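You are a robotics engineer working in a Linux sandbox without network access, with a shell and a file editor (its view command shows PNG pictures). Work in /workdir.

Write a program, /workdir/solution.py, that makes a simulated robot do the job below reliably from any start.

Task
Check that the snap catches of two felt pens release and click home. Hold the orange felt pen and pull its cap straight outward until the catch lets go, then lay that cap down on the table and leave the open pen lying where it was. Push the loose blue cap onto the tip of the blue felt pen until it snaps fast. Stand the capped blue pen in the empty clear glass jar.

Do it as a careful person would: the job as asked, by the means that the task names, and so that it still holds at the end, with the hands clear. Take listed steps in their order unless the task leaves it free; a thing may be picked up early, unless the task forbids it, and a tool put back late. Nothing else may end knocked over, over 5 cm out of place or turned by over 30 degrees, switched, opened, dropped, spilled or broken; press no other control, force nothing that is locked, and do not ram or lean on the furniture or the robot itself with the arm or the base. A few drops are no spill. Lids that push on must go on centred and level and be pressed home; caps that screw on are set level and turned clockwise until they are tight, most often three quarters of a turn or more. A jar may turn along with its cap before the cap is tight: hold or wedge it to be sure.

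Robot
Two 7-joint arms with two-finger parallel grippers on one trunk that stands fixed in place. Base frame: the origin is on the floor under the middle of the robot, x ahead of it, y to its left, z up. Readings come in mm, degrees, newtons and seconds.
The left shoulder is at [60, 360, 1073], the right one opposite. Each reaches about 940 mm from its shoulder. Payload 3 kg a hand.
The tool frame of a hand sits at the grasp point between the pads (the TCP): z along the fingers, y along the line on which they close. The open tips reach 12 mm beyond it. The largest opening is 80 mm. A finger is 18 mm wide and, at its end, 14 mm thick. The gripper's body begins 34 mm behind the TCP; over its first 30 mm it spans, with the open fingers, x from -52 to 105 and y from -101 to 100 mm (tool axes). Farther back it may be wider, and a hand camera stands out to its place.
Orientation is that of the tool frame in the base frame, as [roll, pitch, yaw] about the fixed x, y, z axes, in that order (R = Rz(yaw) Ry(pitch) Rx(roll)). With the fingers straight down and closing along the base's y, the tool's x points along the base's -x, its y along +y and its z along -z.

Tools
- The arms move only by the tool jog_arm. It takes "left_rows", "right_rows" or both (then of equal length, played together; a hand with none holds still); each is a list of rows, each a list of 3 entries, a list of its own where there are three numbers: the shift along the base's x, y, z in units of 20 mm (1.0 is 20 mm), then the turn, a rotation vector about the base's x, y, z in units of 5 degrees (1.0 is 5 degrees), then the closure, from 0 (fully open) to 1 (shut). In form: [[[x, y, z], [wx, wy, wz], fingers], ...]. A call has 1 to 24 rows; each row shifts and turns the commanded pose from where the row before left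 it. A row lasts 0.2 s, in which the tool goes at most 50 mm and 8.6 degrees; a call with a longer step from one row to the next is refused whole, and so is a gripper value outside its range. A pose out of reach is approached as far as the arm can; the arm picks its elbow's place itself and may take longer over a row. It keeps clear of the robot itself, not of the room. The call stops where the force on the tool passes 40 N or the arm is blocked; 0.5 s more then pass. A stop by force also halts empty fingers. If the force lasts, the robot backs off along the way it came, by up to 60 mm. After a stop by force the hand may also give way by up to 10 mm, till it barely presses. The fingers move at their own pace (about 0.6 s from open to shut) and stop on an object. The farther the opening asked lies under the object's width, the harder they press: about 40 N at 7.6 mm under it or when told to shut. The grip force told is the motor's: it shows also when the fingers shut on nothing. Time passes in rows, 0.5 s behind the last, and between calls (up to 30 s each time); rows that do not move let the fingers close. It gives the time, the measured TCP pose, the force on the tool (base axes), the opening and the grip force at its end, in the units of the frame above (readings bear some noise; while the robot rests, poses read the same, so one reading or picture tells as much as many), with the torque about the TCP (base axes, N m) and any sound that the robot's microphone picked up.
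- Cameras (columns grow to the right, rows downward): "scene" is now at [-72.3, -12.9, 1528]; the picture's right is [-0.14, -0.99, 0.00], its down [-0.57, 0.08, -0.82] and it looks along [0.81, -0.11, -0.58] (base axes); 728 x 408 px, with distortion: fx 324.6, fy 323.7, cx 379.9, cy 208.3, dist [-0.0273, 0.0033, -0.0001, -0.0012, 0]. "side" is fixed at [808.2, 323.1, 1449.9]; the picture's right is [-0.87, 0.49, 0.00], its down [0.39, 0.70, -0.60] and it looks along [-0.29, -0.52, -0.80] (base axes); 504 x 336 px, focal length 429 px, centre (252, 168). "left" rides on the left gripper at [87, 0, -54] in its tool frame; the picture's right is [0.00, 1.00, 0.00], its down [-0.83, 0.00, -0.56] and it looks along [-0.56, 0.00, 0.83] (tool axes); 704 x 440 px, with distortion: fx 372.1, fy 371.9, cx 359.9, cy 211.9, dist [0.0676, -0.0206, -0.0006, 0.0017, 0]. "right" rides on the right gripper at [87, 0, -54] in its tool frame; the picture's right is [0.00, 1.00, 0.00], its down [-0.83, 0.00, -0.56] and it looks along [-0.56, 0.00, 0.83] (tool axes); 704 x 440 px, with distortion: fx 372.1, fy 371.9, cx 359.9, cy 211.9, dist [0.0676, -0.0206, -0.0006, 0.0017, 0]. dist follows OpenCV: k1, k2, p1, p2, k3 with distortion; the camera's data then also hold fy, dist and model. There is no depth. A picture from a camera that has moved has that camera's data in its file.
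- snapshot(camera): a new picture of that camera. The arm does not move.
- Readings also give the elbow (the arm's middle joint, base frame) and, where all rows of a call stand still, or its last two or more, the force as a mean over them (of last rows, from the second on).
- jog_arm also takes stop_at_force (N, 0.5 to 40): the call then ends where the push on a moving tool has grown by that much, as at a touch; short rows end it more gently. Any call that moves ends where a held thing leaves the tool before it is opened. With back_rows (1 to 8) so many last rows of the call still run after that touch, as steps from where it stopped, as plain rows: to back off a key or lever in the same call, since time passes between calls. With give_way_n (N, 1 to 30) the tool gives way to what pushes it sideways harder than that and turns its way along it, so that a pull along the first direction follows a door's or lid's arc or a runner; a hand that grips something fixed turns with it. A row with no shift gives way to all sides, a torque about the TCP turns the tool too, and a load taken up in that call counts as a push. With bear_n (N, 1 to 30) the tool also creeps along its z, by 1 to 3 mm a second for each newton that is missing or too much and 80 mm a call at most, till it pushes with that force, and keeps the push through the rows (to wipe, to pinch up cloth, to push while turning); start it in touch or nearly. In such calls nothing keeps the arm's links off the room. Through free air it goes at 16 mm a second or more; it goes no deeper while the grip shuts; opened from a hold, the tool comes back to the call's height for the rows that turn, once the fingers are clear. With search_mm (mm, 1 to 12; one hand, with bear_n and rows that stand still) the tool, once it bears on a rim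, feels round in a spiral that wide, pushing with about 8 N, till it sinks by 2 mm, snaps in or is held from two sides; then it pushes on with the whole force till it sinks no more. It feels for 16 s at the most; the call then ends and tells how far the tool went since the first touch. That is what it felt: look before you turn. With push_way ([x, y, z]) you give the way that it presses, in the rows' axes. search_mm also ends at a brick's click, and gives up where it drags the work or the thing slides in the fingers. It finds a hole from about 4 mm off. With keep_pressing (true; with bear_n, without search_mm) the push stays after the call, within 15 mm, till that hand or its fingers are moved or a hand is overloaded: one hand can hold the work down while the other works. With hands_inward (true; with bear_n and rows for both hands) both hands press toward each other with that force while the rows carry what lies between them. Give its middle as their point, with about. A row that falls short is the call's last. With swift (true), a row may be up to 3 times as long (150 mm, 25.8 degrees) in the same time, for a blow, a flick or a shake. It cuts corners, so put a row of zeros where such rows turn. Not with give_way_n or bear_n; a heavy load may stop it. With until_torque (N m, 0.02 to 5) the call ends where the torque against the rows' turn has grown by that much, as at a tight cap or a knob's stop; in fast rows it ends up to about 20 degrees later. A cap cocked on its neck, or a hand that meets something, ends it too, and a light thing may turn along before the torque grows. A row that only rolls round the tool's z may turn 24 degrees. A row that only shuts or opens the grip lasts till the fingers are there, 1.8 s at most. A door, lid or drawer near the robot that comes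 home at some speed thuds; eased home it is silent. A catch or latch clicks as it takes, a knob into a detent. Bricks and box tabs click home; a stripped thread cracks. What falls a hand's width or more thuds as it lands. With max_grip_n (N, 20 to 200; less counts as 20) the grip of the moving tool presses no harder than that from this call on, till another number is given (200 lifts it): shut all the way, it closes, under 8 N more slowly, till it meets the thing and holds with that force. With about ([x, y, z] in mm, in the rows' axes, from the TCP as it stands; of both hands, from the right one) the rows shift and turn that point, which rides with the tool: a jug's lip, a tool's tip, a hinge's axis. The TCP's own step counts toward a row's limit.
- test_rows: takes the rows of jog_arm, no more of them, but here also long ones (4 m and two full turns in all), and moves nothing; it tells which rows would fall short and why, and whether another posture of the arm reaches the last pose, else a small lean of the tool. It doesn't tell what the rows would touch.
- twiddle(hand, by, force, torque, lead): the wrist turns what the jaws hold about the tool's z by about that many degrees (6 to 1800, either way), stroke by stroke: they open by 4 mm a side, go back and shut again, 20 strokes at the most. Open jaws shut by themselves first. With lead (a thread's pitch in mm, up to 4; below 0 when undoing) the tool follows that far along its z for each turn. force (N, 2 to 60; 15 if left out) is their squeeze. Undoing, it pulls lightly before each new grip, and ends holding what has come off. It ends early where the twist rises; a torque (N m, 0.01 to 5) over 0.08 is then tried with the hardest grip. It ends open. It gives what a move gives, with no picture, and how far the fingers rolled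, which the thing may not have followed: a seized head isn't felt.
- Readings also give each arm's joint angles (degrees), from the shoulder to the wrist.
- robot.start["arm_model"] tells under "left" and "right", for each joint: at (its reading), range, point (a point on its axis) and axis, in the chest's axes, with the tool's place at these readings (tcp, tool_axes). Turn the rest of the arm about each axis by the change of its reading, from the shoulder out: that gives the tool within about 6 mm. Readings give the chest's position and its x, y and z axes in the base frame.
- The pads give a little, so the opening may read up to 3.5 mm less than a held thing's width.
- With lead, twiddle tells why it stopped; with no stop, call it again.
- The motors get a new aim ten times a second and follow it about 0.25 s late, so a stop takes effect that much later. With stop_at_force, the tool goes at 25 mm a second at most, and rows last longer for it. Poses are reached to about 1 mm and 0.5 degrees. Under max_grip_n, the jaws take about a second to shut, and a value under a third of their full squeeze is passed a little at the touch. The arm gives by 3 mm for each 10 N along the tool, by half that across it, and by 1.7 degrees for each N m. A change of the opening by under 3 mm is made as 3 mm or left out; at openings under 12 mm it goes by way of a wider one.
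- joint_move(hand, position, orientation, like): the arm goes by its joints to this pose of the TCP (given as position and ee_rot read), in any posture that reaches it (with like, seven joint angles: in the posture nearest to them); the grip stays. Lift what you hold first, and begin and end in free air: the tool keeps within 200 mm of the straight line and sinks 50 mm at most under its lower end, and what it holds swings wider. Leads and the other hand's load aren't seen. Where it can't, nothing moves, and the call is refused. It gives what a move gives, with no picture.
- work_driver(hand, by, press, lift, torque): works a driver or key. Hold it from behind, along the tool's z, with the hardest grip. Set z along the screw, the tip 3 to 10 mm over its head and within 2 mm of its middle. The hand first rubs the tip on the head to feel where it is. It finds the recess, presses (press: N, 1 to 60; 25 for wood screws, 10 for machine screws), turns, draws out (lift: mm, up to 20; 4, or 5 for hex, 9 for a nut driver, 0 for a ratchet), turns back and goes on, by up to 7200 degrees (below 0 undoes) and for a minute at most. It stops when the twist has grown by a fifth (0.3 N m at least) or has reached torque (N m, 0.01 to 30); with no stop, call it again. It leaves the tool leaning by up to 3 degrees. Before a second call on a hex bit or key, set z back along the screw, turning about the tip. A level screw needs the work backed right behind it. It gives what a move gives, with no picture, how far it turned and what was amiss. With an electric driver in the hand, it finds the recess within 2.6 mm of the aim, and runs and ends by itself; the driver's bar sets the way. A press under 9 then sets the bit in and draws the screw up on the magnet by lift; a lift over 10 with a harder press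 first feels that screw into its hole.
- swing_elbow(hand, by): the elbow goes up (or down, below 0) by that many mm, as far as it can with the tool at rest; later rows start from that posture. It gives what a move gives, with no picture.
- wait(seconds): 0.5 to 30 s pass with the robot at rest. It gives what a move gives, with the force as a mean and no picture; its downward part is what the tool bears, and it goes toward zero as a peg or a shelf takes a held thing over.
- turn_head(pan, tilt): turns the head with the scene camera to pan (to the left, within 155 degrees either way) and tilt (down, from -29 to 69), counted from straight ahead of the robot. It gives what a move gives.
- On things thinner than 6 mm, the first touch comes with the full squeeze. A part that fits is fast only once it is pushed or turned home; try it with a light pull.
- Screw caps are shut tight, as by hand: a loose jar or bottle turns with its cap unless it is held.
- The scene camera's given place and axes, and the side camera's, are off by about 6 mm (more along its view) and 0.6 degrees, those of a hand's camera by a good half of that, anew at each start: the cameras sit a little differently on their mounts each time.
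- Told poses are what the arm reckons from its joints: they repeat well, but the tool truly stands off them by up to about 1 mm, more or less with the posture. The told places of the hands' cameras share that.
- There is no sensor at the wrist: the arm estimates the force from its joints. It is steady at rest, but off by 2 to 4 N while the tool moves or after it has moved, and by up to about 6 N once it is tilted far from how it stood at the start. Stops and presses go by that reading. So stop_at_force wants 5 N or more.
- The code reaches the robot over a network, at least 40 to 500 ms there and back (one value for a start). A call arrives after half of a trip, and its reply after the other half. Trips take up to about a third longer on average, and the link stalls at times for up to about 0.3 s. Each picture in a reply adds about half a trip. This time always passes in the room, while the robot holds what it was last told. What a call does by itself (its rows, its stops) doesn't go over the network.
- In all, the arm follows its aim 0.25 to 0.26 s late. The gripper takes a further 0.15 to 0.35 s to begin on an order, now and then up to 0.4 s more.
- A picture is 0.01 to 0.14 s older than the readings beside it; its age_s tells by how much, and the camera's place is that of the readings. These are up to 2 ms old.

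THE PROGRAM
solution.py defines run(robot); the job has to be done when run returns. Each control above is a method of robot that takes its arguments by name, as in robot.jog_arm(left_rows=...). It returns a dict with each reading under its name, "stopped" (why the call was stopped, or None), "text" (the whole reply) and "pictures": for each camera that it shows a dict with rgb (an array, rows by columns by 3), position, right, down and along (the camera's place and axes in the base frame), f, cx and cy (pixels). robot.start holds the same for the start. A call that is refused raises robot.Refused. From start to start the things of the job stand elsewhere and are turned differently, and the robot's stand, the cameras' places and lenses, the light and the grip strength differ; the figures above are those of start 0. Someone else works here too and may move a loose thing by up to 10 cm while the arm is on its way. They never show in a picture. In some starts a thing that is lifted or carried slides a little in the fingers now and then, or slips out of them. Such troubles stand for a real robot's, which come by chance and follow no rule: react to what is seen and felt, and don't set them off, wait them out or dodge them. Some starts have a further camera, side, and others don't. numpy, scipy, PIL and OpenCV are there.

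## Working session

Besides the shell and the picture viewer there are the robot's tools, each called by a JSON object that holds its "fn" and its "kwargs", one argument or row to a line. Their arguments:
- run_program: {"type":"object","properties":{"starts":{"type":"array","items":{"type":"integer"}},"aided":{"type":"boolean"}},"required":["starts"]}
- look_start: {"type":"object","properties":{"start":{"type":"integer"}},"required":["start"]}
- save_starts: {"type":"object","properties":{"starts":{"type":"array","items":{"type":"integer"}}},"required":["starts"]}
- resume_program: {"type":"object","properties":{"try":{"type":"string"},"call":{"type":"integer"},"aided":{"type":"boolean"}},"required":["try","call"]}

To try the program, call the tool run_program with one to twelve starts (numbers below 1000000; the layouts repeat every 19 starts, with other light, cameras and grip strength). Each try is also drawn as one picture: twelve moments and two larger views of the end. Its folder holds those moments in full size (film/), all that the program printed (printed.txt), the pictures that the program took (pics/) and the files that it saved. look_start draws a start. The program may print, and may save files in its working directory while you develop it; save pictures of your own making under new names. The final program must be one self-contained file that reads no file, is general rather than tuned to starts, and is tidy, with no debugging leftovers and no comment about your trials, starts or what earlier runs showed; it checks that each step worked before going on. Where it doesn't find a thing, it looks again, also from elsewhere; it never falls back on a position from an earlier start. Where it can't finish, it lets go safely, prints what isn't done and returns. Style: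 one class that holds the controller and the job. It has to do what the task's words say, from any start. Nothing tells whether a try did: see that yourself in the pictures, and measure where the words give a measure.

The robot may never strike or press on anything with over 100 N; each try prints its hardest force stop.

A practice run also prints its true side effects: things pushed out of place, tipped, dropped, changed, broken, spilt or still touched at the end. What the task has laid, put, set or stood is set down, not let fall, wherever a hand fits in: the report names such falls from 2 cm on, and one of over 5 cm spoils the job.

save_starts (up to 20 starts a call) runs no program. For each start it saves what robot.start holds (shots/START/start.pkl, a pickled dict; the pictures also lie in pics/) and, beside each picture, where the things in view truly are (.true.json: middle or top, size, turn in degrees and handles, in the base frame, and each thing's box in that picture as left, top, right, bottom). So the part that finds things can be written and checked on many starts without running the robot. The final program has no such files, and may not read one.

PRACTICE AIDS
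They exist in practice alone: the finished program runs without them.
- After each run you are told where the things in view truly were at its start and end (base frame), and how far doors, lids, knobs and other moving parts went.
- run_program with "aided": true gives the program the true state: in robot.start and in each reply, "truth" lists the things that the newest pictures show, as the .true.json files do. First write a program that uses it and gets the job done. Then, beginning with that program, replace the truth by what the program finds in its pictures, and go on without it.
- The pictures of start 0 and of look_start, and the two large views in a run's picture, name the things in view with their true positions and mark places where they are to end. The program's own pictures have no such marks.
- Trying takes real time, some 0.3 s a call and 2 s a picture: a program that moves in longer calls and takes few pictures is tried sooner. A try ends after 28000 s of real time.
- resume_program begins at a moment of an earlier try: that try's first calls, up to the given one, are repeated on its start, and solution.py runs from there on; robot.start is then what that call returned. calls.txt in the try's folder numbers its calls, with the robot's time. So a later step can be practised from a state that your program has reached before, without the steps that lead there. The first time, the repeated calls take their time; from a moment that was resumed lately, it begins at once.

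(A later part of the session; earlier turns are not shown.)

```bash
cd /workdir; cat src/d_move.py src/f_job.py src/z_dev.py
```

```text
    # ------------------------------------------------------------------ judging poses

    def wrist(self, hand, poses):
        """The wrist's distance from the shoulder, its bend, and its roll from the range's middle."""
        x, z = poses[..., :3, 0], poses[..., :3, 2]
        arm = poses[..., :3, 3] - WRIST_BACK * z - self.shoulder[hand]
        arm = arm - WRIST_OFFSET * unit(across(arm, z))
        forearm = unit(unit(arm) - 0.25 * UP)
        zero = -across(forearm, z)
        roll = np.arctan2(np.sum(np.cross(zero, x) * z, axis=-1), np.sum(zero * x, axis=-1))
        return (np.linalg.norm(arm, axis=-1),
                np.degrees(np.arccos(np.clip(np.sum(forearm * z, axis=-1), -1, 1))),
                (225 - SIDE[hand] * np.degrees(roll)) % 360 - 180)

    def strain(self, hand, poses):
        """How awkward each pose is for the arm; infinite where it is out of reach."""
        distance, bend, roll = self.wrist(hand, poses)
        lean = np.degrees(np.arccos(np.clip(-poses[..., 2, 2], -1, 1)))
        wrist = carry(poses, -WRIST_BACK * UP)[..., 0, :]
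        ahead, crossing = wrist[..., 0] - self.shoulder[hand][0], -SIDE[hand] * wrist[..., 1]
        excess = ((distance - 640) / 45, (distance - 685) / 8, (330 - distance) / 50,
                  (np.abs(roll) - 90) / 35, (40 - bend) / 15, lean / 45, (lean - 55) / 12,
                  (crossing + 40) / 100, (220 - ahead) / 45)
        cost = sum(np.maximum(each, 0) ** 2 for each in excess)
        return np.where((distance < WRIST_REACH) & (np.abs(roll) < 155) & (ahead > 120), cost, np.inf)

    def apart(self, hand, relative, opening):
        """The gap between the hands and their loads, for this hand's poses in the other's frame."""
        other = OTHER[hand]
        own, theirs = self.boxes(opening), self.boxes(self.opening(other))
        parts = slice(-4 if self.load[hand] and self.load[other] else None)  # loads may be joined
        return np.minimum.reduce([box_gap(relative, own, theirs),
                                  sphere_gap(relative, own[parts], self.cargo(other)),
                                  sphere_gap(np.linalg.inv(relative), theirs[parts], self.cargo(hand))])

    def room(self, hand, poses, opening, extra=np.empty((0, 4))):
        """The gap that a hand and its load leave to the table's things and the hand to the table."""
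        boxes, cargo = self.boxes(opening), self.cargo(hand)
        obstacles = np.vstack([extra] + [self.spheres(thing, thing.pose)
                                         for thing in self.resting() if thing.found])
        tilt = poses[..., None, 2, :3]
        lowest = np.minimum(tilt * boxes[:, 0], tilt * boxes[:, 1]).sum(axis=-1)
        lowest[..., -4:] += 12  # the fingers are meant to come down to the table
        gaps = np.minimum(lowest.min(axis=-1) + poses[..., 2, 3] - self.table,
                          sphere_gap(poses, boxes, obstacles))
        for sphere in cargo[::2]:
            distances = np.linalg.norm(carry(poses, sphere[:3]) - obstacles[:, :3], axis=-1)
            gaps = np.minimum(gaps, (distances - obstacles[:, 3]).min(axis=-1, initial=np.inf) - sphere[3])
        return gaps

    def clearance(self, hand, poses, opening):
        other, cargo = self.pose[OTHER[hand]], self.cargo(OTHER[hand])
        cargo[:, :3] = carry(other, cargo[:, :3])
        return np.minimum(self.room(hand, poses, opening, cargo),
                          self.apart(hand, np.linalg.inv(other) @ poses, opening))

    @staticmethod
    def tightness(gaps):
        """The cost of passing something so closely."""
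        costs = (np.maximum(22 - gaps, 0) / 8) ** 2 + np.maximum(7 - gaps, 0) ** 2
        return np.where(gaps > 2, costs, np.inf)

    def path_costs(self, hand, paths, gauge):
        """The cost of short paths of poses by the arm's strain and by the gaps that a gauge finds."""
        costs = self.strain(hand, paths).max(axis=-1)
        usable = np.isfinite(costs)
        costs[usable] += self.tightness(gauge(hand, paths[usable], READY_OPENING).min(axis=-1))
        return costs

    # ------------------------------------------------------------------ moving

    def row(self, hand, step):
        return [(step[:3] / 20).tolist(), (step[3:] / 5).tolist(), self.closure[hand]]

    def command(self, control, **arguments):
        try:
            return control(**arguments)
        except self.robot.Refused as refusal:
            raise RuntimeError(f"a call was refused: {refusal}") from refusal

    def drive(self, hand, legs, pace=40.0, **options):
        """Moves a hand along legs, pace mm to a row. Returns whether an expected touch ended it."""
        rows = []
        for before, step in zip(legs[:1] + legs, legs):
            if rows and unit(before) @ unit(step) < 0.8:
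                rows.append(self.row(hand, np.zeros(6)))
            count = int(max(np.linalg.norm(step[:3]) / pace, np.linalg.norm(step[3:]) / 8)) + 1
            rows += [self.row(hand, step / count)] * count
        for first in range(0, len(rows), 24):
            self.note(self.command(self.robot.jog_arm, **{f"{hand}_rows": rows[first:first + 24]},
                                   **options))
            self.check_loads()
            if self.reading["stopped"]:
                if "stop_at_force" not in options:
                    raise RuntimeError(f"the {hand} arm stopped: {self.reading['stopped']}")
                return True
        return False

    def check_loads(self):
        for hand, thing in self.load.items():
            if thing and not 9 < self.opening(hand) < 20:
                thing.pose, thing.found, self.load[hand] = self.held_pose(hand), False, None
                raise RuntimeError(f"the {thing.name} slipped out of the {hand} hand")

    def move(self, hand, pose, **options):
        return self.drive(hand, [leg(self.pose[hand], pose)], **options)

    def shift(self, hand, shift, **options):
        return self.drive(hand, [np.concatenate([shift, np.zeros(3)])], **options)

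    def set_fingers(self, hand, opening):
        closure = 1 - opening / 80
        if closure != self.closure[hand]:
            self.closure[hand] = closure
            self.drive(hand, [np.zeros(6)])

    def reachable(self, hand, legs):
        reply = self.command(self.robot.test_rows, **{f"{hand}_rows": [self.row(hand, step)
                                                                       for step in legs]})
        return "every row is in reach" in reply["text"]

    def is_clear(self, hand, legs):
        """Whether a way keeps off everything and leaves the wrist within its range of roll."""
        poses = follow(self.pose[hand], legs)
        if np.abs(np.diff(self.wrist(hand, poses)[2])).max() > 150:
            return False
        gaps = self.clearance(hand, poses, self.opening(hand))
        if self.load[hand]:
            heights = carry(poses, self.cargo(hand)[:, :3])[..., 2].min(axis=-1) - self.table
            gaps = np.minimum(gaps, heights - 10)
        ends = [gaps[end] - 2 + 0.2 * np.linalg.norm(poses[:, :3, 3] - poses[end, :3, 3], axis=1)
                for end in (0, -1)]
        return np.all(gaps >= np.minimum(np.minimum(*ends), 20))

    def ways(self, hand, goal):
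        """Lists of legs to a pose: the straight one, then ever wider ones, turning either way round."""
        start = self.pose[hand]
        for back, rise, out in DETOURS:
            ends = [start @ along(-back), goal @ along(-back)]
            top = max(end[2, 3] for end in ends) + (rise or 0)
            high = [shifted(end, (0, SIDE[hand] * out, 0 if rise is None else top - end[2, 3]))
                    for end in ends]
            for long_way in (False, True):
                stops = [start, ends[0], *blend(*high, long_way), ends[1], goal]
                legs = [leg(*pair) for pair in zip(stops, stops[1:])]
                yield [step for step in legs if np.abs(step).max() > 0.1] or legs[:1]

    def route(self, hand, path):
        """Legs to a path's first pose, from where the arm can follow the rest of it; else None."""
        rest = [leg(*pair) for pair in zip(path, path[1:])]
        clear = (legs for legs in self.ways(hand, path[0]) if self.is_clear(hand, legs))
        return next((legs for legs in itertools.islice(clear, 3) if self.reachable(hand, legs + rest)), None)

    def travel(self, hand, paths, costs, purpose):
        """Takes a hand to the start of the cheapest path that it can follow; returns its index."""
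        costs = np.where(costs < costs.min() + 20, costs, np.inf)
        for _ in range(10):
            best = int(np.argmin(costs))
            if not np.isfinite(costs[best]):
                break
            legs = self.route(hand, paths[best])
            if legs is not None:
                self.drive(hand, legs, pace=25 if self.load[hand] else 40)
                return best
            costs += 3 * (np.abs(paths[:, 0, :3, :3] - paths[best, 0, :3, :3]).max(axis=(1, 2)) < 0.3)
            costs[best] = np.inf
        self.stuck = hand
        self.dead_ends.append((hand, purpose))
        raise RuntimeError(f"the {hand} hand found no way {purpose}")

    def go_near(self, hand, position, tip=0.0):
        """Takes a hand, fingers down or tipped back, to a free place at or near a position."""
        back, out, up, yaw = combinations((0, 60, 120, 200, -60, -120), (0, 70), (0, 60, 130), (0, -30, 30))
        poses = pose_of(turn(UP, yaw) @ turn((0, 1, 0), tip) @ FINGERS_DOWN,
                        position + np.column_stack([-back, SIDE[hand] * out, up]))
        costs = self.path_costs(hand, poses[:, None], self.clearance)
        costs += (np.abs(back) + out + up + np.abs(yaw)) / 25
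        self.travel(hand, poses[:, None], costs, "to a free place")
        self.raise_elbow(hand)

    def raise_elbow(self, hand):
        """Brings an elbow that has wandered sideways back up."""
        arm = unit(carry(self.pose[hand], -WRIST_BACK * UP)[0] - self.shoulder[hand])
        elbow = across(self.reading[f"{hand}_elbow"] - self.shoulder[hand], arm)
        if unit(elbow) @ unit(across(UP, arm)) < 0.8:
            self.note(self.command(self.robot.swing_elbow, hand=hand, by=250))
            self.check_loads()

    def make_way(self, hand, tool):
        """Moves a hand aside unless it is well clear of a pose at which the other one is to work."""
        side, middle = SIDE[hand], self.middle
        edge = (side * (carry(tool, np.outer((0, -WRIST_BACK), UP)) - middle)[:, 1]).max()
        out = min(edge + 290, 400 if self.load[hand] else 520)
        if side * (self.pose[hand][1, 3] - middle[1]) < out - 40 or self.pose[hand][2, 2] > -0.7:
            self.go_near(hand, middle + (0, side * out, 70 if self.load[hand] else 180))

    def disentangle(self, hand):
        """Takes the hands toward where they began, unturned; then one arm takes up its first posture."""
        start = self.robot.start
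        perches = {each: np.maximum(start[f"{each}_position"], (0, -np.inf, self.table + 280))
                   for each in HANDS}
        for axis, each in itertools.product((2, 1, 2, 0, 1), (OTHER[hand], hand)):
            step = np.eye(6)[axis] * (perches[each] - self.pose[each][:3, 3])[axis]
            for legs in ([step], [step / 2], [step / 4]):
                if abs(legs[0][axis]) > 10 and self.is_clear(each, legs) and self.reachable(each, legs):
                    self.drive(each, legs)
                    break
        if self.pose[hand][2, 3] > self.table + 200:
            self.note(self.command(self.robot.joint_move, hand=hand, position=perches[hand].tolist(),
                                   orientation=start[f"{hand}_ee_rot"], like=start[f"{hand}_joint angles"]))
            self.check_loads()
    # ------------------------------------------------------------------ the job

    def pull_cap_off(self):
        """One hand holds the orange pen's barrel and one its cap; the second draws straight away."""
        pen, cap = self.things["orange pen"], self.things["orange cap"]
        hand = self.fetch(pen)
        first, second, way = (cap, pen, -1.0) if pen.hold[2, 3] > 0 else (pen, cap, 1.0)
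        hold = self.join_hands(hand, "side" if second is cap else "barrel",
                               None if second is cap else self.home_poses(), 60 * way)
        axis, self.sounds = way * self.held_pose(hand)[:3, 2], ""
        first.hold, second.hold, pen.shape = pen.hold, hold, "open"
        self.load = {hand: first, OTHER[hand]: second}
        unloaded, slack = self.felt(hand), False
        try:
            self.shift(OTHER[hand], 40 * axis, pace=2.5)
            slack = (self.felt(hand) - unloaded) @ axis < 10
        finally:
            if not (slack or "pop" in self.sounds):
                self.unite(pen, cap, first)
        if pen.shape == "capped":
            raise RuntimeError("the orange cap did not come off")
        self.shift(OTHER[hand], 20 * axis, pace=10)

    def home_poses(self):
        """The orange pen's own place, then places close by."""
        side, ahead = combinations(outward(16, 8), outward(24, 8))
        poses = self.home @ pose_of(position=np.column_stack([0 * side, side, ahead]))
        poses[:, 2, 3] = self.table + 7
        return poses, (side ** 2 + ahead ** 2) / 60

    def lay_orange_parts(self):
        pen, cap = self.things["orange pen"], self.things["orange cap"]
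        for thing in sorted((cap, pen), key=lambda each: not self.holder(each)):
            if not thing.placed:
                goals = (self.home_poses() if thing is pen
                         else self.free_spots(cap, carry(self.home, -32 * UP)[0]))
                hand = self.fetch(thing, goals)
                if thing is pen and not self.can_place(hand, pen.hold, goals):
                    self.regrip(pen, HANDS, goals)
                self.put_down(self.holder(thing), goals)
                thing.placed = True

    def jar_poses(self):
        """Poses of the capped pen standing in the jar, upright or nearly, with their costs."""
        jar = self.things["jar"]
        if not jar.found:
            raise RuntimeError("the jar was not found")
        roll, tilt = combinations(range(0, 360, 10), (0, -12, 12))
        turned = pose_of(turn(UP, roll) @ turn((0, 1, 0), tilt))
        return (jar.pose @ along(JAR_HEIGHT / 2) @ turned
                @ along(JAR_FLOOR - PEN_END - JAR_HEIGHT / 2)), 10.0 * (tilt != 0)

    def suits_jar(self, hand):
        """Whether a hand holds the blue cap end-on and can stand the pen in the jar like that."""
        hold = self.load[hand].hold
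        return hold[2, 2] < -0.57 and hold[2, 3] > 0 and self.can_place(hand, hold, self.jar_poses())

    def take_blue_parts(self):
        """Gets the pen into one hand and the cap into the other; returns the hand with the pen."""
        pen, cap = self.things["blue pen"], self.things["blue cap"]
        goals = self.jar_poses() if self.things["jar"].found else None
        if not self.holder(pen):
            for_pen = {hand: self.grasp_cost(hand, pen) for hand in HANDS}
            for_cap = {hand: self.grasp_cost(OTHER[hand], cap, goals) for hand in HANDS}
            plans = {(taker, hand): for_pen[taker] + for_cap[hand] + 10 * (taker != hand)
                     for taker in HANDS for hand in HANDS}
            taker, hand = min(plans, key=plans.get)
            if taker == hand and plans[taker, hand] < HOPELESS:
                self.fetch(cap, goals, [OTHER[hand]])
            if self.fetch(pen, hands=[taker]) != hand:
                self.regrip(pen, [hand])
        if not self.holder(cap) and (self.capping_costs(pen.hold) >= HOPELESS
                                     or self.grasp_cost(OTHER[self.holder(pen)], cap) >= HOPELESS):
            self.regrip(pen, [OTHER[self.holder(pen)]])
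        self.fetch(cap, goals)
        return self.holder(pen)

    def push_cap_on(self):
        pen, cap = self.things["blue pen"], self.things["blue cap"]
        hand = self.take_blue_parts()
        other = OTHER[hand]
        tools = pose_of(turn(UP, np.arange(0, 360, 10))) @ cap.hold
        paths = along([TIP_END + 30, TIP_END, 15.0, -3.0]) @ tools[:, None]
        parting = shifted(tools[:, None], np.outer((30, 60), pen.hold[:3, 2]))
        self.meet(hand, paths, np.zeros(len(tools)), parting)
        self.inspect_load(hand)
        for gap in (TIP_END + 10, TIP_END + 2):
            view = self.look(other)
            self.inspect_load(other, view)
            target, mouth = self.sight(other, view), self.held_pose(other)
            aligned = pose_of(swing(mouth[:3, 2], target[:3, 2]) @ mouth[:3, :3], target[:3, 3])
            self.move(other, aligned @ along(gap) @ cap.hold, pace=8)
        keeper = cap if self.things["jar"].found and self.suits_jar(other) else pen
        try:
            self.press_home(other, aligned)
        finally:
            if "snap" in self.sounds:
                self.unite(pen, cap, keeper)
        if pen.shape == "open":
            self.shift(other, (TIP_END + 30) * aligned[:3, 2], pace=4)
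            raise RuntimeError("the blue cap did not snap on")
        self.let_go(OTHER[self.holder(pen)])

    def press_home(self, hand, seat):
        """Pushes the cap on in short steps, giving way to the sides, till it snaps; then eases off."""
        axis, unloaded, self.sounds = seat[:3, 2], self.felt(hand), ""
        self.move(hand, seat @ along(5.0) @ self.load[hand].hold, pace=2.5, stop_at_force=TOUCH + 2)
        while "snap" not in self.sounds:
            force, gap = self.felt(hand) - unloaded, (self.held_pose(hand) - seat)[:3, 3] @ axis
            if not -22 < gap < TIP_END - 8 or force @ axis > (PRESS_LIMIT if gap < 4 else 18):
                break
            self.shift(hand, 0.12 * across(force, axis) - (4.0 if force @ axis < 15 else 2.5) * axis,
                       pace=1.5)
        for _ in range(4):
            push = (self.felt(hand) - unloaded) @ axis
            if push > 3:
                self.shift(hand, 0.6 * push * axis, pace=3)

    def stand_in_jar(self):
        pen, jar = self.things["blue pen"], self.things["jar"]
        for _ in range(4):
            hand = self.fetch(pen)
            if self.suits_jar(hand):
                break
            if pen.hold[2, 3] > 0:
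                self.hand_over(pen, "barrel")
            elif self.can_place(OTHER[hand], self.holds("end")[0], self.jar_poses()):
                self.hand_over(pen, "end", self.jar_poses())
            else:
                self.regrip(pen, [OTHER[hand]])
        hand = self.holder(pen)
        self.inspect_load(hand)
        heights = (JAR_HEIGHT + 25, JAR_HEIGHT / 2, 0.0)
        stand = np.linalg.inv(jar.pose) @ self.approach(hand, self.jar_poses(), heights)
        for height in (JAR_HEIGHT + 10, JAR_HEIGHT - 25, 20.0, 10.0):
            view = self.look(hand)
            self.inspect_load(hand, view)
            if (self.likeness(view, jar, jar.pose)[1] > 0.35 and not self.is_there(view, jar)
                    or self.move(hand, jar.pose @ along(height) @ stand @ pen.hold, pace=5,
                                 stop_at_force=TOUCH)):
                self.shift(hand, (JAR_HEIGHT + 15 - height) * UP, pace=10)
                raise RuntimeError("the jar is not where it was")
        self.lower(hand, jar.pose @ stand)
        pen.placed = True

    def check_result(self):
        """Lifts the hands clear and looks whether the pens and the orange cap are where they belong."""
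        pen, cap = self.things["orange pen"], self.things["orange cap"]
        laid = pen.pose
        self.survey([pen, cap, self.things["blue pen"]])
        errors = [leg(pose @ along(-32.0), pen.pose @ along(-32.0)) for pose in (laid, self.home)]
        pen.placed = pen.found and all(np.linalg.norm(error[:2]) < limit and abs(error[5]) < 15
                                       for error, limit in zip(errors, (18, 38)))
        cap.placed = cap.found
        if self.undone():
            raise RuntimeError("not everything is where it belongs")

    def undone(self):
        orange, blue = self.things["orange pen"], self.things["blue pen"]
        steps = {"pulling the orange cap off": orange.shape == "open",
                 "laying the orange cap down": self.things["orange cap"].placed,
                 "laying the orange pen back": orange.placed,
                 "snapping the blue cap on": blue.shape == "capped",
                 "standing the blue pen in the jar": blue.placed}
        return [step for step, done in steps.items() if not done]

    def work(self):
        """Does what is left of the job, in its order."""
        if self.middle is None:
            self.find_table()
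        pen, cap = self.things["orange pen"], self.things["orange cap"]
        if not (pen.placed and cap.placed):
            self.survey([thing for thing in self.resting() if not thing.placed])
            if pen.shape == "capped":
                self.pull_cap_off()
            self.lay_orange_parts()
        self.survey([thing for thing in self.resting() if not thing.placed])
        if self.things["blue pen"].shape == "open":
            self.push_cap_on()
        if not self.things["blue pen"].placed:
            self.stand_in_jar()
        self.check_result()

    def recover(self, afresh):
        """Opens and withdraws the empty hands; to start afresh, the others lay their loads down."""
        for hand in HANDS:
            if not self.load[hand] and self.opening(hand) < READY_OPENING + 5:
                self.let_go(hand, 45.0)
        if self.stuck and self.middle is not None:
            with contextlib.suppress(RuntimeError):
                self.disentangle(self.stuck)
        self.stuck = None
        for hand in HANDS:
            if afresh and self.load[hand]:
                self.unload(hand)

    def give_up(self):
        """Leaves what the hands still hold on the table, by feel if need be, and lifts them."""
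        with contextlib.suppress(RuntimeError):
            self.recover(afresh=True)
        for hand in HANDS:
            with contextlib.suppress(RuntimeError):
                if self.load[hand]:
                    drop = self.pose[hand][2, 3] - self.table
                    self.shift(hand, -drop * UP, pace=5, stop_at_force=TOUCH)
                    self.let_go(hand)
                self.shift(hand, max(self.table + 150 - self.pose[hand][2, 3], 0) * UP)

    def run(self):
        setbacks = []
        while len(setbacks) < SETBACKS:
            try:
                if setbacks:
                    self.recover(afresh=setbacks.count(setbacks[-1]) % 3 == 0)
                self.work()
                print("The job is done.")
                return
            except RuntimeError as setback:
                print(f"Setback: {setback}.")
                setbacks.append(self.undone())
        self.give_up()
        print(f"Not done: {'; '.join(self.undone()) or 'the last check'}.")


def run(robot):
    PenJob(robot).run()


# ---- development diagnostics
import time as _time, pickle as _pickle, traceback as _tb
_T0=_time.process_time()
import builtins as _b
def print(*a):
    with open('log.txt','a') as f: _b.print(*a,file=f)
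    if not a[0].startswith('['): _b.print(*a)
def _say(self,*a): print(f"[{self.reading['clock']:6.1f} #{getattr(self,'ncall',0)} cpu{_time.process_time()-_T0:5.0f}]",*a)
def _wrap(name,after=None,before=None):
    f=getattr(PenJob,name)
    def g(self,*a,**k):
        if before: before(self,*a,**k)
        r=f(self,*a,**k)
        if after: after(self,r,*a,**k)
        return r
    setattr(PenJob,name,g)
def _nm(a): return [x.name if hasattr(x,'name') else x for x in a if isinstance(x,(str,SimpleNamespace)) and not hasattr(x,'rays')]
for _n in ('find_table','survey','pick','put_down','hand_over','regrip','unload','check_result','give_up','pull_cap_off','push_cap_on','stand_in_jar','meet','recover','lower','disentangle'):
    _wrap(_n,before=lambda self,*a,_n=_n,**k:_say(self,'>>',_n,*_nm(a)))
def _truth(self,thing,pose):
    T=getattr(self,'truth',None)
    c=carry(pose,{'jar':JAR_HEIGHT/2,'cap':19.5}.get(thing.shape,-31.7)*UP)[0]
    s=f"at {c.round(1)} ax {pose[:3,2].round(2)}"
    if T:
        L=[t for t in T if ('felt' in t['name'] or 'jar' in t['name']) and 'centre' in t]
        if thing.shape=='jar':
            L=[t for t in T if 'top' in t]
            if L: s+=f" err {(pose[:3,3]-np.array(L[0]['top'])+[0,0,4]).round(1)}"
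        elif L:
            t=min(L,key=lambda t:np.linalg.norm(np.array(t['centre'])-c)); s+=f" err {(c-t['centre']).round(1)} ({t['name']} tilt {t.get('tilt')} own {np.degrees(np.arccos(pose[2,2])):.1f})"
    return s
def _look(self,hand):
    o=self.robot.snapshot(camera=hand); self.truth=o.get('truth'); self.ncall=getattr(self,'ncall',0)+1
    v=self.view_of(hand,o['pictures'][hand])
    _pickle.dump(dict(hand=hand,pic={k:x for k,x in o['pictures'][hand].items() if k!='rgb'},reading={k:x for k,x in self.reading.items() if k not in('pictures','truth')},
      state={k:getattr(self,k) for k in('pose','mount','load','table','middle','home','things')},truth=self.truth),open(f'look{self.ncall:03d}.pkl','wb'))
    return v
PenJob.look=_look
def _cmd(self,r,control,**k):
    self.ncall=getattr(self,'ncall',0)+1
    if r.get('stopped') or r.get('heard'): _say(self,'   stopped',r.get('stopped'),'heard',r.get('heard'))
    if 'left_position' not in r and 'every row' not in r['text']: _say(self,'   test',list(k),r['text'][:260].replace('\n',' '))
_wrap('command',_cmd)
_wrap('is_there',lambda self,r,v,t:_say(self,'   there',r,t.name,_truth(self,t,t.pose),'table',round(self.table,1)))
_wrap('detect',lambda self,r,v,t,*a:_say(self,'   detect',t.name,round(r[0],2),_truth(self,t,r[1]) if r[1] is not None else ''))
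def _il(self,r,h,v=None):
    t=self.load[h]; g=leg(np.linalg.inv(self._h0),np.linalg.inv(t.hold))
    _say(self,'   inspect',h,t.name,f'sup {r:.2f} change',g.round(1),_truth(self,t,self.held_pose(h)))
_wrap('inspect_load',_il,lambda self,h,v=None:setattr(self,'_h0',self.load[h].hold))
_wrap('sight',lambda self,r,h,v:_say(self,'   sight',h,leg(self.held_pose(OTHER[h]),r).round(1),_truth(self,self.load[OTHER[h]],r)))
def _tr(self,r,h,paths,costs,purpose):
    w=self.wrist(h,self.pose[h]); z=self.pose[h][:3,2]
    _say(self,'   travel',h,purpose,f'cost {costs[r]:.1f} (min {costs.min():.1f})',self.pose[h][:3,3].round(),'z',z.round(2),'x',self.pose[h][:3,0].round(2),f'd {w[0]:.0f} bend {w[1]:.0f} q7 {w[2]-45:.0f}','q',np.round(self.reading[h+'_joint angles']).astype(int))
_wrap('travel',_tr)
_wrap('seize',lambda self,r,h,t,p:_say(self,'   seized',h,self.opening(h),self.reading[h+'_gripper_force'],'off',leg(p,self.pose[h]).round(1)))
def _sh(self,r,h,s,**k):
    if k.get('pace',40)<=3: _say(self,'   shift',round(np.linalg.norm(s),1),self.reading['left_contact_force'],self.reading['right_contact_force'])
_wrap('shift',_sh)
_wrap('let_go',before=lambda self,h,*a:_say(self,'   let go',h,self.pose[h][:3,3].round(1),self.reading[h+'_contact_force'],self.held_pose(h)[:3,3].round(1) if self.load[h] else ''))
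np.set_printoptions(suppress=True,linewidth=200)
SETBACKS = 7
_wrap('stands_in_jar',lambda self,r,v,t:_say(self,'   in jar',r,_truth(self,t,t.pose)))
```

```bash
cd /workdir; cat src/c_see.py; cat mock.py; cat sub.py
```

```text
    # ------------------------------------------------------------------ pictures

    def view_of(self, hand, picture):
        """A hand camera's picture, with its corrected pose, its tones and what the hands hide."""
        axes = np.column_stack([picture["right"], picture["down"], picture["along"]])
        told = pose_of(Rotation.from_matrix(axes).as_matrix(), picture["position"])
        self.pose[hand] = told @ np.linalg.inv(MOUNT)
        rgb = cv2.GaussianBlur(np.asarray(picture["rgb"], np.float32), (0, 0), 0.8)
        red, _, blue = np.moveaxis(rgb, -1, 0)
        view = SimpleNamespace(
            pose=self.pose[hand] @ self.mount[hand], size=np.array(rgb.shape[1::-1]),
            focus=np.array([picture["f"], picture.get("fy", picture["f"])]),
            centre=np.array([picture["cx"], picture["cy"]]),
            dist=np.asarray(picture.get("dist", np.zeros(5)), float),
            tones=np.stack([blue - 1.3 * red, red - blue, rgb.min(axis=2)]), level=blue + red + 25.0)
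        view.eye = view.pose[:3, 3]
        pixels = np.stack(np.meshgrid(*(np.arange(0, n, GRID) for n in view.size)), axis=-1)
        flat = ((pixels - view.centre) / view.focus).reshape(-1, 1, 2)
        flat = cv2.undistortPoints(flat, np.eye(3), view.dist).reshape(pixels.shape)
        view.rays = unit(np.dstack([flat, np.ones(flat.shape[:2])])) @ view.pose[:3, :3].T
        view.free = np.full(flat.shape[:2], np.inf)
        for each in HANDS:
            to_tool = np.linalg.inv(self.pose[each])
            eye, rays = carry(to_tool, view.eye)[0], view.rays @ to_tool[:3, :3].T + 1e-9
            for low, high in self.boxes(self.opening(each))[int(each == hand):]:
                first, second = (low - eye) / rays, (high - eye) / rays
                enter = np.minimum(first, second).max(axis=-1)
                hit = (enter > 0) & (enter < np.maximum(first, second).min(axis=-1))
                view.free[hit] = np.minimum(view.free[hit], enter[hit])
            for sphere in self.cargo(each):  # a load hides only what lies well behind it
                depth = rays @ (sphere[:3] - eye)
                hit = (depth > 0) & (np.sum((sphere[:3] - eye) ** 2) - depth ** 2 < sphere[3] ** 2)
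                view.free[hit] = np.minimum(view.free[hit], depth[hit] + 45)
        view.free = minimum_filter(view.free, 3)
        return view

    def look(self, hand):
        return self.view_of(hand, self.robot.snapshot(camera=hand)["pictures"][hand])

    @staticmethod
    def project(view, points):
        local = (points - view.pose[:3, 3]) @ view.pose[:3, :3]
        depth = np.maximum(local[..., 2], 0.01)
        x, y = np.clip(local[..., 0] / depth, -3, 3), np.clip(local[..., 1] / depth, -3, 3)
        k1, k2, p1, p2, k3 = view.dist
        square = np.minimum(x * x + y * y, 2.5)
        gain = 1 + square * (k1 + square * (k2 + square * k3))
        return view.centre + view.focus * np.stack(
            [x * gain + 2 * p1 * x * y + p2 * (square + 2 * x * x),
             y * gain + p1 * (square + 2 * y * y) + 2 * p2 * x * y], axis=-1)

    def locate(self, view, points):
        """The rows and columns of points, and whether they are in plain sight."""
        pixels = np.rint(self.project(view, points)).astype(int)
        inside = np.all((pixels >= 2) & (pixels < view.size - 2), axis=-1)
        columns, rows = np.moveaxis(np.clip(pixels, 0, view.size - 1), -1, 0)
        distance = np.linalg.norm(points - view.eye, axis=-1)
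        return rows, columns, inside & (distance < view.free[rows // GRID, columns // GRID] + 2)

    @staticmethod
    def on_plane(view, height, mask=True):
        """Where the chosen rays of a picture's grid meet a level plane."""
        rays = view.rays[mask & (view.rays[..., 2] < -0.35)]
        return view.eye + rays * (height - view.eye[2]) / rays[:, 2:]

    # ------------------------------------------------------------------ fitting models to pictures

    @staticmethod
    def radius(shape, places):
        """A shape's radius at places along its axis, and whether it is coloured there."""
        table = np.array(SHAPES[shape], float)
        index = np.minimum(np.searchsorted(table[:, 1], places), len(table) - 1)
        start, end, first, last, coloured = table[index].T
        return first + (last - first) * (places - start) / (end - start), coloured > 0

    def outline(self, thing, eye):
        """Edge samples of a thing in its own frame: points, tangents, outward ways and tones."""
        marks = []

        def ring(place, radius, angles, outward, tone):
            radial = turn(UP, np.degrees(np.arctan2(eye[1], eye[0])) + np.array(angles))[..., 0]
            marks.extend((place * UP + radius * way, np.cross(UP, way), outward(way), tone)
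                         for way in radial)

        if thing.shape == "jar":
            ring(JAR_HEIGHT, JAR_OUTER, range(0, 360, 12), lambda way: way, TONES["white"])
            ring(JAR_HEIGHT, JAR_INNER, range(0, 360, 12), lambda way: -way, TONES["white"])
            return [np.array(column) for column in zip(*marks)]
        stretches = SHAPES[thing.shape]
        tones = [TONES[thing.colour if stretch[4] else "white"] for stretch in stretches]
        distance = np.hypot(eye[0], eye[1])
        for (start, end, first, last, _), tone in zip(stretches, tones):
            count = max(2, int((end - start) / 6))
            for share in (np.arange(count) + 0.5) / count:
                radius = first + share * (last - first)
                graze = np.degrees(np.arccos(min(radius / distance, 0.7)))
                ring(start + share * (end - start), radius, (-graze, graze), lambda way: way, tone)
        near = np.linspace(-40, 40, 7)
        for before, after in zip(stretches, stretches[1:]):
            if before[4] != after[4]:
                ring(after[0], after[2] if eye[2] > after[0] else before[3], near,
                     lambda way: UP if before[4] else -UP, TONES[thing.colour])
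        for place, radius, sign, tone in ((stretches[0][0], stretches[0][2], -1, tones[0]),
                                          (stretches[-1][1], stretches[-1][3], 1, tones[-1])):
            if radius > 2:
                facing = sign * (eye[2] - place) > 0
                ring(place, radius, 1.5 * near + 180 * facing, lambda way: way + sign * UP, tone)
        return [np.array(column) for column in zip(*marks)]

    def edges(self, view, pose, marks, reach):
        """Searches across each sample for its edge: pixels, normals, offsets and weights."""
        points, tangents, outwards, tones = marks
        pixels = self.project(view, carry(pose, points))
        normals = unit(self.project(view, carry(pose, points + 0.01 * tangents)) - pixels)
        normals = normals[:, ::-1] * (1, -1)
        ways = self.project(view, carry(pose, points + 0.1 * outwards)) - pixels
        normals *= np.where(np.sum(normals * ways, axis=1) < 0, -1, 1)[:, None]
        steps = np.arange(-reach - 1.5, reach + 1.6, 0.5)
        line = pixels[:, None] + steps[:, None] * normals[:, None]
        layers = np.broadcast_to(tones[:, None], line.shape[:2])
        profile = map_coordinates(view.tones, [layers, line[..., 1], line[..., 0]], order=1,
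                                  mode="nearest")
        drop, steps = profile[:, :-4] - profile[:, 4:], steps[2:-2]
        best = np.argmax((drop * (1 - 0.4 * (steps / reach) ** 2))[:, 1:-1], axis=1) + 1
        before, peak, after = (drop[np.arange(len(best)), best + k] for k in (-1, 0, 1))
        fraction = np.clip(0.5 * (before - after) / np.minimum(before - 2 * peak + after, -1e-6), -1, 1)
        return pixels, normals, steps[best] + 0.5 * fraction, np.clip((peak - 4) / 14, 0, 1)

    def fit(self, views, marks_from, pose, spread, reach=4.0, pivot=0.0):
        """Moves a pose till its model's edges lie on those in the pictures.

        spread: how far it may go along its x, y and z, and turn about its x and y through the
        pivot on its axis. Returns the pose and the share of visible samples that met an edge.
        """
        def moved(change):
            rotation = Rotation.from_rotvec([change[3], change[4], 0], degrees=True).as_matrix()
            return pose @ along(pivot) @ pose_of(rotation, change[:3]) @ along(-pivot)

        change, prior = np.zeros(5), np.diag(4.0 / np.square(spread))
        for share in (1.0, 0.7, 0.4, 0.2, 0.0):
            now, parts = moved(change), []
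            for view in views:
                marks, seen = marks_from(view, now)
                scale = view.focus[0] / np.linalg.norm(now[:3, 3] - view.eye)
                width = 2.5 + share * reach * scale
                pixels, normals, offsets, weights = self.edges(view, now, marks, width)
                slopes = np.column_stack([
                    np.sum((self.project(view, carry(moved(change + step), marks[0])) - pixels)
                           * normals, axis=1) / 0.05 for step in 0.05 * np.eye(5)])
                parts.append(np.column_stack([slopes, offsets, weights,
                                              np.full(len(seen), 0.3 * width)])[seen])
            rows = np.vstack(parts)
            if len(rows) < 8:
                return pose, 0.0
            slopes, (offsets, weights, tolerance), step = rows[:, :5], rows[:, 5:].T, np.zeros(5)
            for _ in range(6):
                trust = weights / (1 + ((offsets - slopes @ step) / tolerance) ** 2)
                step = np.linalg.solve(slopes.T @ (slopes * trust[:, None]) + prior,
                                       slopes.T @ (trust * offsets) - prior @ change)
            change += step
        met = (np.abs(offsets - slopes @ step) < 1.6) & (weights > 0.3)
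        return moved(change), met.sum() / max(len(met), 18)

    def refine(self, views, thing, pose, spread, reach=4.0, pivot=0.0):
        def marks_from(view, now):
            marks = self.outline(thing, carry(np.linalg.inv(now), view.eye)[0])
            return marks, self.locate(view, carry(now, marks[0]))[2]

        return self.fit(views, marks_from, pose, spread, reach, pivot)

    def calibrate(self, hand, view):
        """Finds where the camera sits on the hand from the edges of the fingers in its picture."""
        half = np.array([0, self.opening(hand) / 2, 0])
        samples = [((point + half) * mirror, np.subtract(end, start) * mirror, dark * mirror,
                    TONES["white"])
                   for mirror in np.array([(1, 1, 1), (1, -1, 1)])
                   for start, end, dark, count in FINGER_EDGES
                   for point in np.linspace(start, end, count)]
        marks = [np.array(column) for column in zip(*samples)]
        tool = view.pose @ np.linalg.inv(MOUNT)
        normals = self.edges(view, tool, marks, 1.0)[1]
        steps = np.arange(-12, 12.1, 0.7)
        shifts = combinations(steps, steps, steps[::2]).T @ view.pose[:3, :3].T
        pixels = self.project(view, carry(tool, marks[0]) + shifts[:, None])
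        shade = np.log(view.tones[TONES["white"]] + 15)
        light, dark = (map_coordinates(shade, (pixels + side * normals).T[::-1], order=0,
                                       mode="nearest") for side in (-2.5, 2.5))
        tool = shifted(tool, shifts[np.argmax(np.tanh((light - dark) / 0.4).mean(axis=0))])
        tool, support = self.fit([view], lambda *_: (marks, np.ones(len(samples), bool)), tool,
                                 (5, 5, 5, 0.01, 0.01), reach=0.5)
        if support > 0.6:
            self.mount[hand] = np.linalg.inv(tool) @ view.pose
        return support > 0.6

    def likeness(self, view, thing, poses):
        """How well a thing at each pose explains the picture (0 to 1), and the share in sight."""
        if thing.shape == "jar":
            ring = turn(UP, np.arange(0, 360, 12))[..., 0]
            middle = (JAR_OUTER + JAR_INNER) / 2
            found = [self.locate(view, carry(poses, JAR_HEIGHT * UP + radius * ring))
                     for radius in (middle, middle - 6, middle + 6)]
            rim, inner, outer = (view.tones[TONES["white"], rows, columns]
                                 for rows, columns, _ in found)
            scores = np.clip((rim - np.maximum(inner, outer)) / 25, 0, 1)
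            seen = found[0][2] & found[2][2]
            seen &= unit(view.eye - carry(poses, JAR_HEIGHT * UP))[..., 2] > 0.42
            return (scores * seen).sum(axis=-1) / np.maximum(seen.sum(axis=-1), 1), seen.mean(axis=-1)
        places = np.array(PROBES[thing.shape], float)
        radii, coloured = self.radius(thing.shape, places)
        colour = TONES[thing.colour]
        tones, radii = np.where(coloured, colour, TONES["white"]), radii[:, None]
        axes, points = poses[..., None, :3, 2], carry(poses, np.outer(places, UP))
        sight = unit(view.eye - points)
        sideways = unit(np.cross(axes, sight))
        toward = across(sight, axes)  # a cap may be seen end-on, where only its middle is safe to probe
        tops = points + radii * (toward if thing.shape == "cap" else unit(toward))
        lines = [self.locate(view, tops + share * radii * sideways) for share in (0, -0.5, 0.5)]
        purities = [np.clip((view.tones[colour, rows, columns] / view.level[rows, columns] - 0.08) / 0.15, 0, 1)
                    for rows, columns, _ in lines]
        purity = np.where(coloured, np.max(purities, axis=0), purities[0])  # a glint may pale one line
        inside, seen = view.tones[(tones, *lines[0][:2])], lines[0][2]
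        flanks = [view.tones[(tones, *self.locate(view, points + sign * (radii + 4.5) * sideways)[:2])]
                  for sign in (1, -1)]
        scores = np.clip((inside - np.maximum(*flanks)) / 25, 0, 1)
        scores *= np.where(coloured, purity, 1 - purity)
        scores = (scores * seen).sum(axis=-1) / np.maximum(seen.sum(axis=-1), 1)
        stretches = SHAPES[thing.shape]
        for index, end in ((0, stretches[0][0]), (-1, stretches[-1][1])):
            way = unit(across(axes[..., 0, :] * np.sign(end - places[index]), sight[..., index, :]))
            beyond = carry(poses, end * UP)[..., 0, :] + way * (radii[index] + 4.5)
            end_rows, end_columns, end_seen = self.locate(view, beyond)
            drop = inside[..., index] - view.tones[tones[index], end_rows, end_columns]
            scores *= np.where(end_seen & seen[..., index], np.clip(0.6 + drop / 60, 0.6, 1), 1)
        painted = np.where(seen & coloured, 0.5 + 0.5 * purity, 1).min(axis=-1)
        return scores * painted, seen.mean(axis=-1)

    # ------------------------------------------------------------------ finding things

    def guesses(self, view, thing, table):
        """Poses on a table of that height at which the picture might show the thing."""
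        if thing.shape == "jar":
            return pose_of(position=self.on_plane(view, table + JAR_HEIGHT) - JAR_HEIGHT * UP)
        paint = view.tones[TONES[thing.colour], ::GRID, ::GRID]
        seeds = ((paint > 0.18 * view.level[::GRID, ::GRID])
                 & (paint > minimum_filter(paint, 9) + 30))
        if thing.shape != "cap":
            white = view.tones[TONES["white"], ::GRID, ::GRID]
            seeds &= -minimum_filter(-white, 7) > white + 25
            points = self.on_plane(view, table + 14, seeds) - 7 * UP
            return (lying(points[:, None], np.arange(0, 360, 5)) @ along(68.0)).reshape(-1, 4, 4)
        points = self.on_plane(view, table + 8, seeds)
        flat = lying(points[:, None], np.arange(0, 180, 15)).reshape(-1, 4, 4)
        upright = pose_of(position=self.on_plane(view, table + CAP_LENGTH / 2, seeds))
        return np.concatenate([flat, upright]) @ along(-CAP_LENGTH / 2)

    def settle(self, views, thing, pose, slack, reach=4.0):
        """Refines the pose of a thing that rests on the table; slack is the play in height."""
        if abs(pose[2, 2]) > 0.5:
            return self.refine(views, thing, pose, (8, 8, slack, 0.01, 0.01), reach)
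        middle = CAP_LENGTH / 2 if thing.shape == "cap" else -30.0
        return self.refine(views, thing, pose, (slack, 8, 8, 10, 0.01), reach, middle)

    def rating(self, views, thing, pose, floor=0.4):
        """How well the pictures bear out a pose (0 to 1), allowing for each camera's own error."""
        total = weight = 0.0
        for view in views:
            if self.likeness(view, thing, pose)[1] > 0.3:
                play = 0.012 * np.linalg.norm(pose[:3, 3] - view.eye)
                own, support = self.refine([view], thing, pose, (play, play, play, 1, 1), play)
                score, seen = self.likeness(view, thing, own)
                total, weight = total + score * support * seen ** 2, weight + seen ** 2
        return total / max(weight, floor)

    def detect(self, views, thing, tables, slack):
        """The best supported pose of a thing in the pictures, with its score."""
        found = []
        for view, table in itertools.product(views, tables):
            poses = self.guesses(view, thing, table) if view.eye[2] > table + 130 else []
            if not len(poses):
                continue
            scores, seen = self.likeness(view, thing, poses)
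            scores = scores * np.minimum(1, seen / 0.8) ** 2 - self.doubts(thing, poses)
            for _ in range(6):
                if scores.max() > 0.3:
                    pose = poses[np.argmax(scores)]
                    shown = sum(np.prod(self.likeness(other, thing, pose)) for other in views)
                    found.append((scores.max() + 0.3 * shown, view, pose))
                    scores[(np.linalg.norm(poses[:, :3, 3] - pose[:3, 3], axis=1) < 20)
                           & (np.abs(poses[:, :3, 2] @ pose[:3, 2]) > 0.5)] = 0
        best = 0.0, None
        for _, view, pose in sorted(found, key=lambda entry: -entry[0])[:8]:
            pose, _ = self.settle([view], thing, pose, slack)
            score = self.rating(views, thing, pose) - self.doubts(thing, pose[None])[0]
            if score > best[0]:
                best = score, pose
        return best

    def doubts(self, thing, poses):
        """What speaks against each pose: lying far from the work or, for a cap, on a pen."""
        doubts = np.zeros(len(poses))
        if self.middle is not None:
            distances = np.linalg.norm(poses[:, :2, 3] - self.middle[:2], axis=1)
            doubts += (np.maximum(distances - 150, 0) / 600) ** 2
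        pen = self.things.get(f"{thing.colour} pen")
        if thing.shape == "cap" and pen.found and not self.holder(pen):
            centres = carry(poses, CAP_LENGTH / 2 * UP)
            doubts += np.linalg.norm(centres - self.spheres(pen, pen.pose)[:, :3], axis=-1).min(axis=1) < 12
        return doubts

    def stands_in_jar(self, views, pen):
        """Whether the pictures show a pen's cap above the jar's rim, upright or leaning."""
        disc = combinations(outward(24, 3), outward(24, 3), [0]).T
        disc = disc[np.linalg.norm(disc, axis=1) < JAR_INNER - 6]
        feet = disc[np.all(disc % 12 == 0, axis=1)][:, None] + JAR_FLOOR * UP
        axes = unit(disc + JAR_HEIGHT * UP - feet)
        normals = np.cross(UP, axes + 1e-6)
        tilts = unit(normals) * np.arccos(np.minimum(axes[..., 2:], 1))
        rotations = Rotation.from_rotvec(tilts.reshape(-1, 3)).as_matrix()
        poses = self.things["jar"].pose @ pose_of(rotations, (feet - PEN_END * axes).reshape(-1, 3))
        cap = self.things[f"{pen.colour} cap"]
        scores = sum(np.prod(self.likeness(view, cap, poses), axis=0) for view in views)
        for pose in poses[np.argsort(-scores)[:60:10]]:
            pose, _ = self.refine(views, cap, pose, (4, 4, 4, 6, 6))
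            if self.rating(views, cap, pose) > 0.5:
                pen.pose = pose
                return True
        return False

    def check_mouth(self, view, cap):
        """Makes sure that the end of a lying cap that is taken for its mouth is the darker one."""
        ring = turn(UP, np.arange(0, 360, 30))[..., 0]
        inside, rim = (np.median(view.level[self.locate(view, carry(cap.pose, radius * ring))[:2]]) - 25
                       for radius in (3.0, 6.9))
        if inside > rim * self.far_end:
            cap.pose, self.far_end = reversed_cap(cap.pose), inside / max(rim, 1.0)
            raise RuntimeError(f"the {cap.name} lies the other way round")
import sys,pickle,json,glob,time,numpy as np
from types import SimpleNamespace as NS
exec(open('clean.py').read())
np.set_printoptions(suppress=True,linewidth=200)
def truth(s):
    T={}
    for f in glob.glob(f'shots/{s}/pics/*.true.json'):
        for t in json.load(open(f))['things']:
            if t['name']=='felt pen': T['orange pen' if t['centre'][1]>0 else 'blue pen']=np.array(t['centre'])
            if 'top' in t: T['jar']=np.array(t['top'])-[0,0,4]
    T['blue cap']=T['blue pen']+[-16,70,-7]
    return T
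class R:
    class Refused(Exception): pass
    def __init__(s,d):
        s.start=d; s.pose={h:pose_of(Rotation.from_euler('xyz',d[h+'_ee_rot'],degrees=True).as_matrix(),d[h+'_position']) for h in HANDS}
        s.op={h:80. for h in HANDS}; s.t=0; s.calls=0
    def rd(s,stopped=None):
        o={'stopped':stopped,'heard':'pop','clock':s.t,'text':''}
        for h in HANDS:
            o[h+'_position']=s.pose[h][:3,3].copy();o[h+'_ee_rot']=Rotation.from_matrix(s.pose[h][:3,:3]).as_euler('xyz',degrees=True);o[h+'_opening']=s.op[h];o[h+'_contact_force']=[0,0,0]
        return o
    def jog_arm(s,**k):
        s.calls+=1
        for h in HANDS:
            for sh,w,c in k.get(h+'_rows',[]):
                assert np.linalg.norm(sh)*20<=50 and np.linalg.norm(w)*5<=8.6
                s.pose[h]=pose_of(turn(np.array(w)*5,1)@s.pose[h][:3,:3],s.pose[h][:3,3]+np.array(sh)*20); s.op[h]=max(13,80*(1-c)); s.t+=.2
        s.t+=.8
        return s.rd('touch' if k.get('stop_at_force') and np.linalg.norm(sh)*20<1.3 else None)
    def joint_move(s,hand,position,orientation,like):
        s.pose[hand]=pose_of(FINGERS_DOWN,position); return s.rd()
    def test_rows(s,**k):
        h=list(k)[0][:-5]; P=follow(s.pose[h],[np.r_[np.array(a)*20,np.array(b)*5] for a,b,c in k[h+'_rows']])
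        d,b,r=s.job.wrist(h,P)
        return {'text':'every row is in reach' if d.max()<719 and np.abs(r).max()<163 else 'short'}
class M(PenJob):
    def look(s,h): return None
    def find_table(s):
        s.table=720.; s.middle=(s.T['orange pen']+s.T['blue pen'])/2-[0,0,7]
    def search(s,t,wary):
        if t.pose is None: t.pose=s.P[t.name]
        t.found=True; return True
    def confirm(s,h,t): pass
    def inspect_load(s,h,v=None): return 1
    def sight(s,h,v): return s.held_pose(OTHER[h])
    def raise_elbow(s,h): pass
    def regrip(s,*a): s.log.append('PASS'); return super().regrip(*a)
    def check_mouth(s,*a): pass
    def rating(s,*a): return 1
    def likeness(s,*a): return 1,1
    def is_there(s,*a): return True
    def free_spots(s,*a): s.views=[]; p,c=super().free_spots(*a); return p,c-20
    def press_home(s,h,seat): s.move(h,seat@s.load[h].hold); s.sounds='snap'
    def lower(s,h,pose):
        t=s.load[h]; s.move(h,pose@t.hold); t.pose,t.found=pose,True; s.let_go(h)
    def hand_over(s,t,k,g=None):
        s.log.append('HANDOVER'); return super().hand_over(t,k,g)
    def travel(s,h,paths,costs,purpose):
        r=super().travel(h,paths,costs,purpose)
        if 'free' not in purpose:
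            w=s.wrist(h,s.pose[h]); s.log.append(f'{h[0]}:{costs[r]:.0f}')
            if V: print('  ',h,purpose,f'cost {costs[r]:.1f} (min {costs.min():.1f})',s.pose[h][:3,3].round(),'z',s.pose[h][:3,2].round(2),'x',s.pose[h][:3,0].round(2),f'd {w[0]:.0f} bend {w[1]:.0f} q7 {w[2]-45:.0f}')
        return r
V=False
def setup(s,rng=None):
    d=pickle.load(open(f'shots/{s}/start.pkl','rb')); r=R(d); j=M(r); r.job=j; j.T=T=truth(s); j.log=[]
    j.P={n:lying(T[n]-[31.7,0,0],180) if 'pen' in n else pose_of(position=T[n]) for n in T}
    return j
if __name__=='__main__':
    V='v' in sys.argv
    for s in [int(a) for a in sys.argv[1:] if a.isdigit()]:
        j=setup(s); t=time.time(); j.run(); print(s,' '.join(j.log),f'sim {j.robot.t:.0f}s calls {j.robot.calls} cpu {time.time()-t:.0f}s',flush=True)
def sub(f,a,b):
    f='src/'+{'a':'a_head','b':'b_init','c':'c_see','d':'d_move','e':'e_hands','f':'f_job','z':'z_dev'}[f]+'.py' if len(f)==1 else f
    s=open(f).read(); assert s.count(a)==1,(f,a[:80],s.count(a)); open(f,'w').write(s.replace(a,b))
def between(f,a,b,new):
    """replace from the start of a up to (not including) b"""
    f='src/'+{'a':'a_head','b':'b_init','c':'c_see','d':'d_move','e':'e_hands','f':'f_job','z':'z_dev'}[f]+'.py'
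    s=open(f).read(); assert s.count(a)==1,(a,s.count(a)); i=s.index(a); k=s.index(b,i+1) if b else len(s)
    open(f,'w').write(s[:i]+new+s[k:])
```

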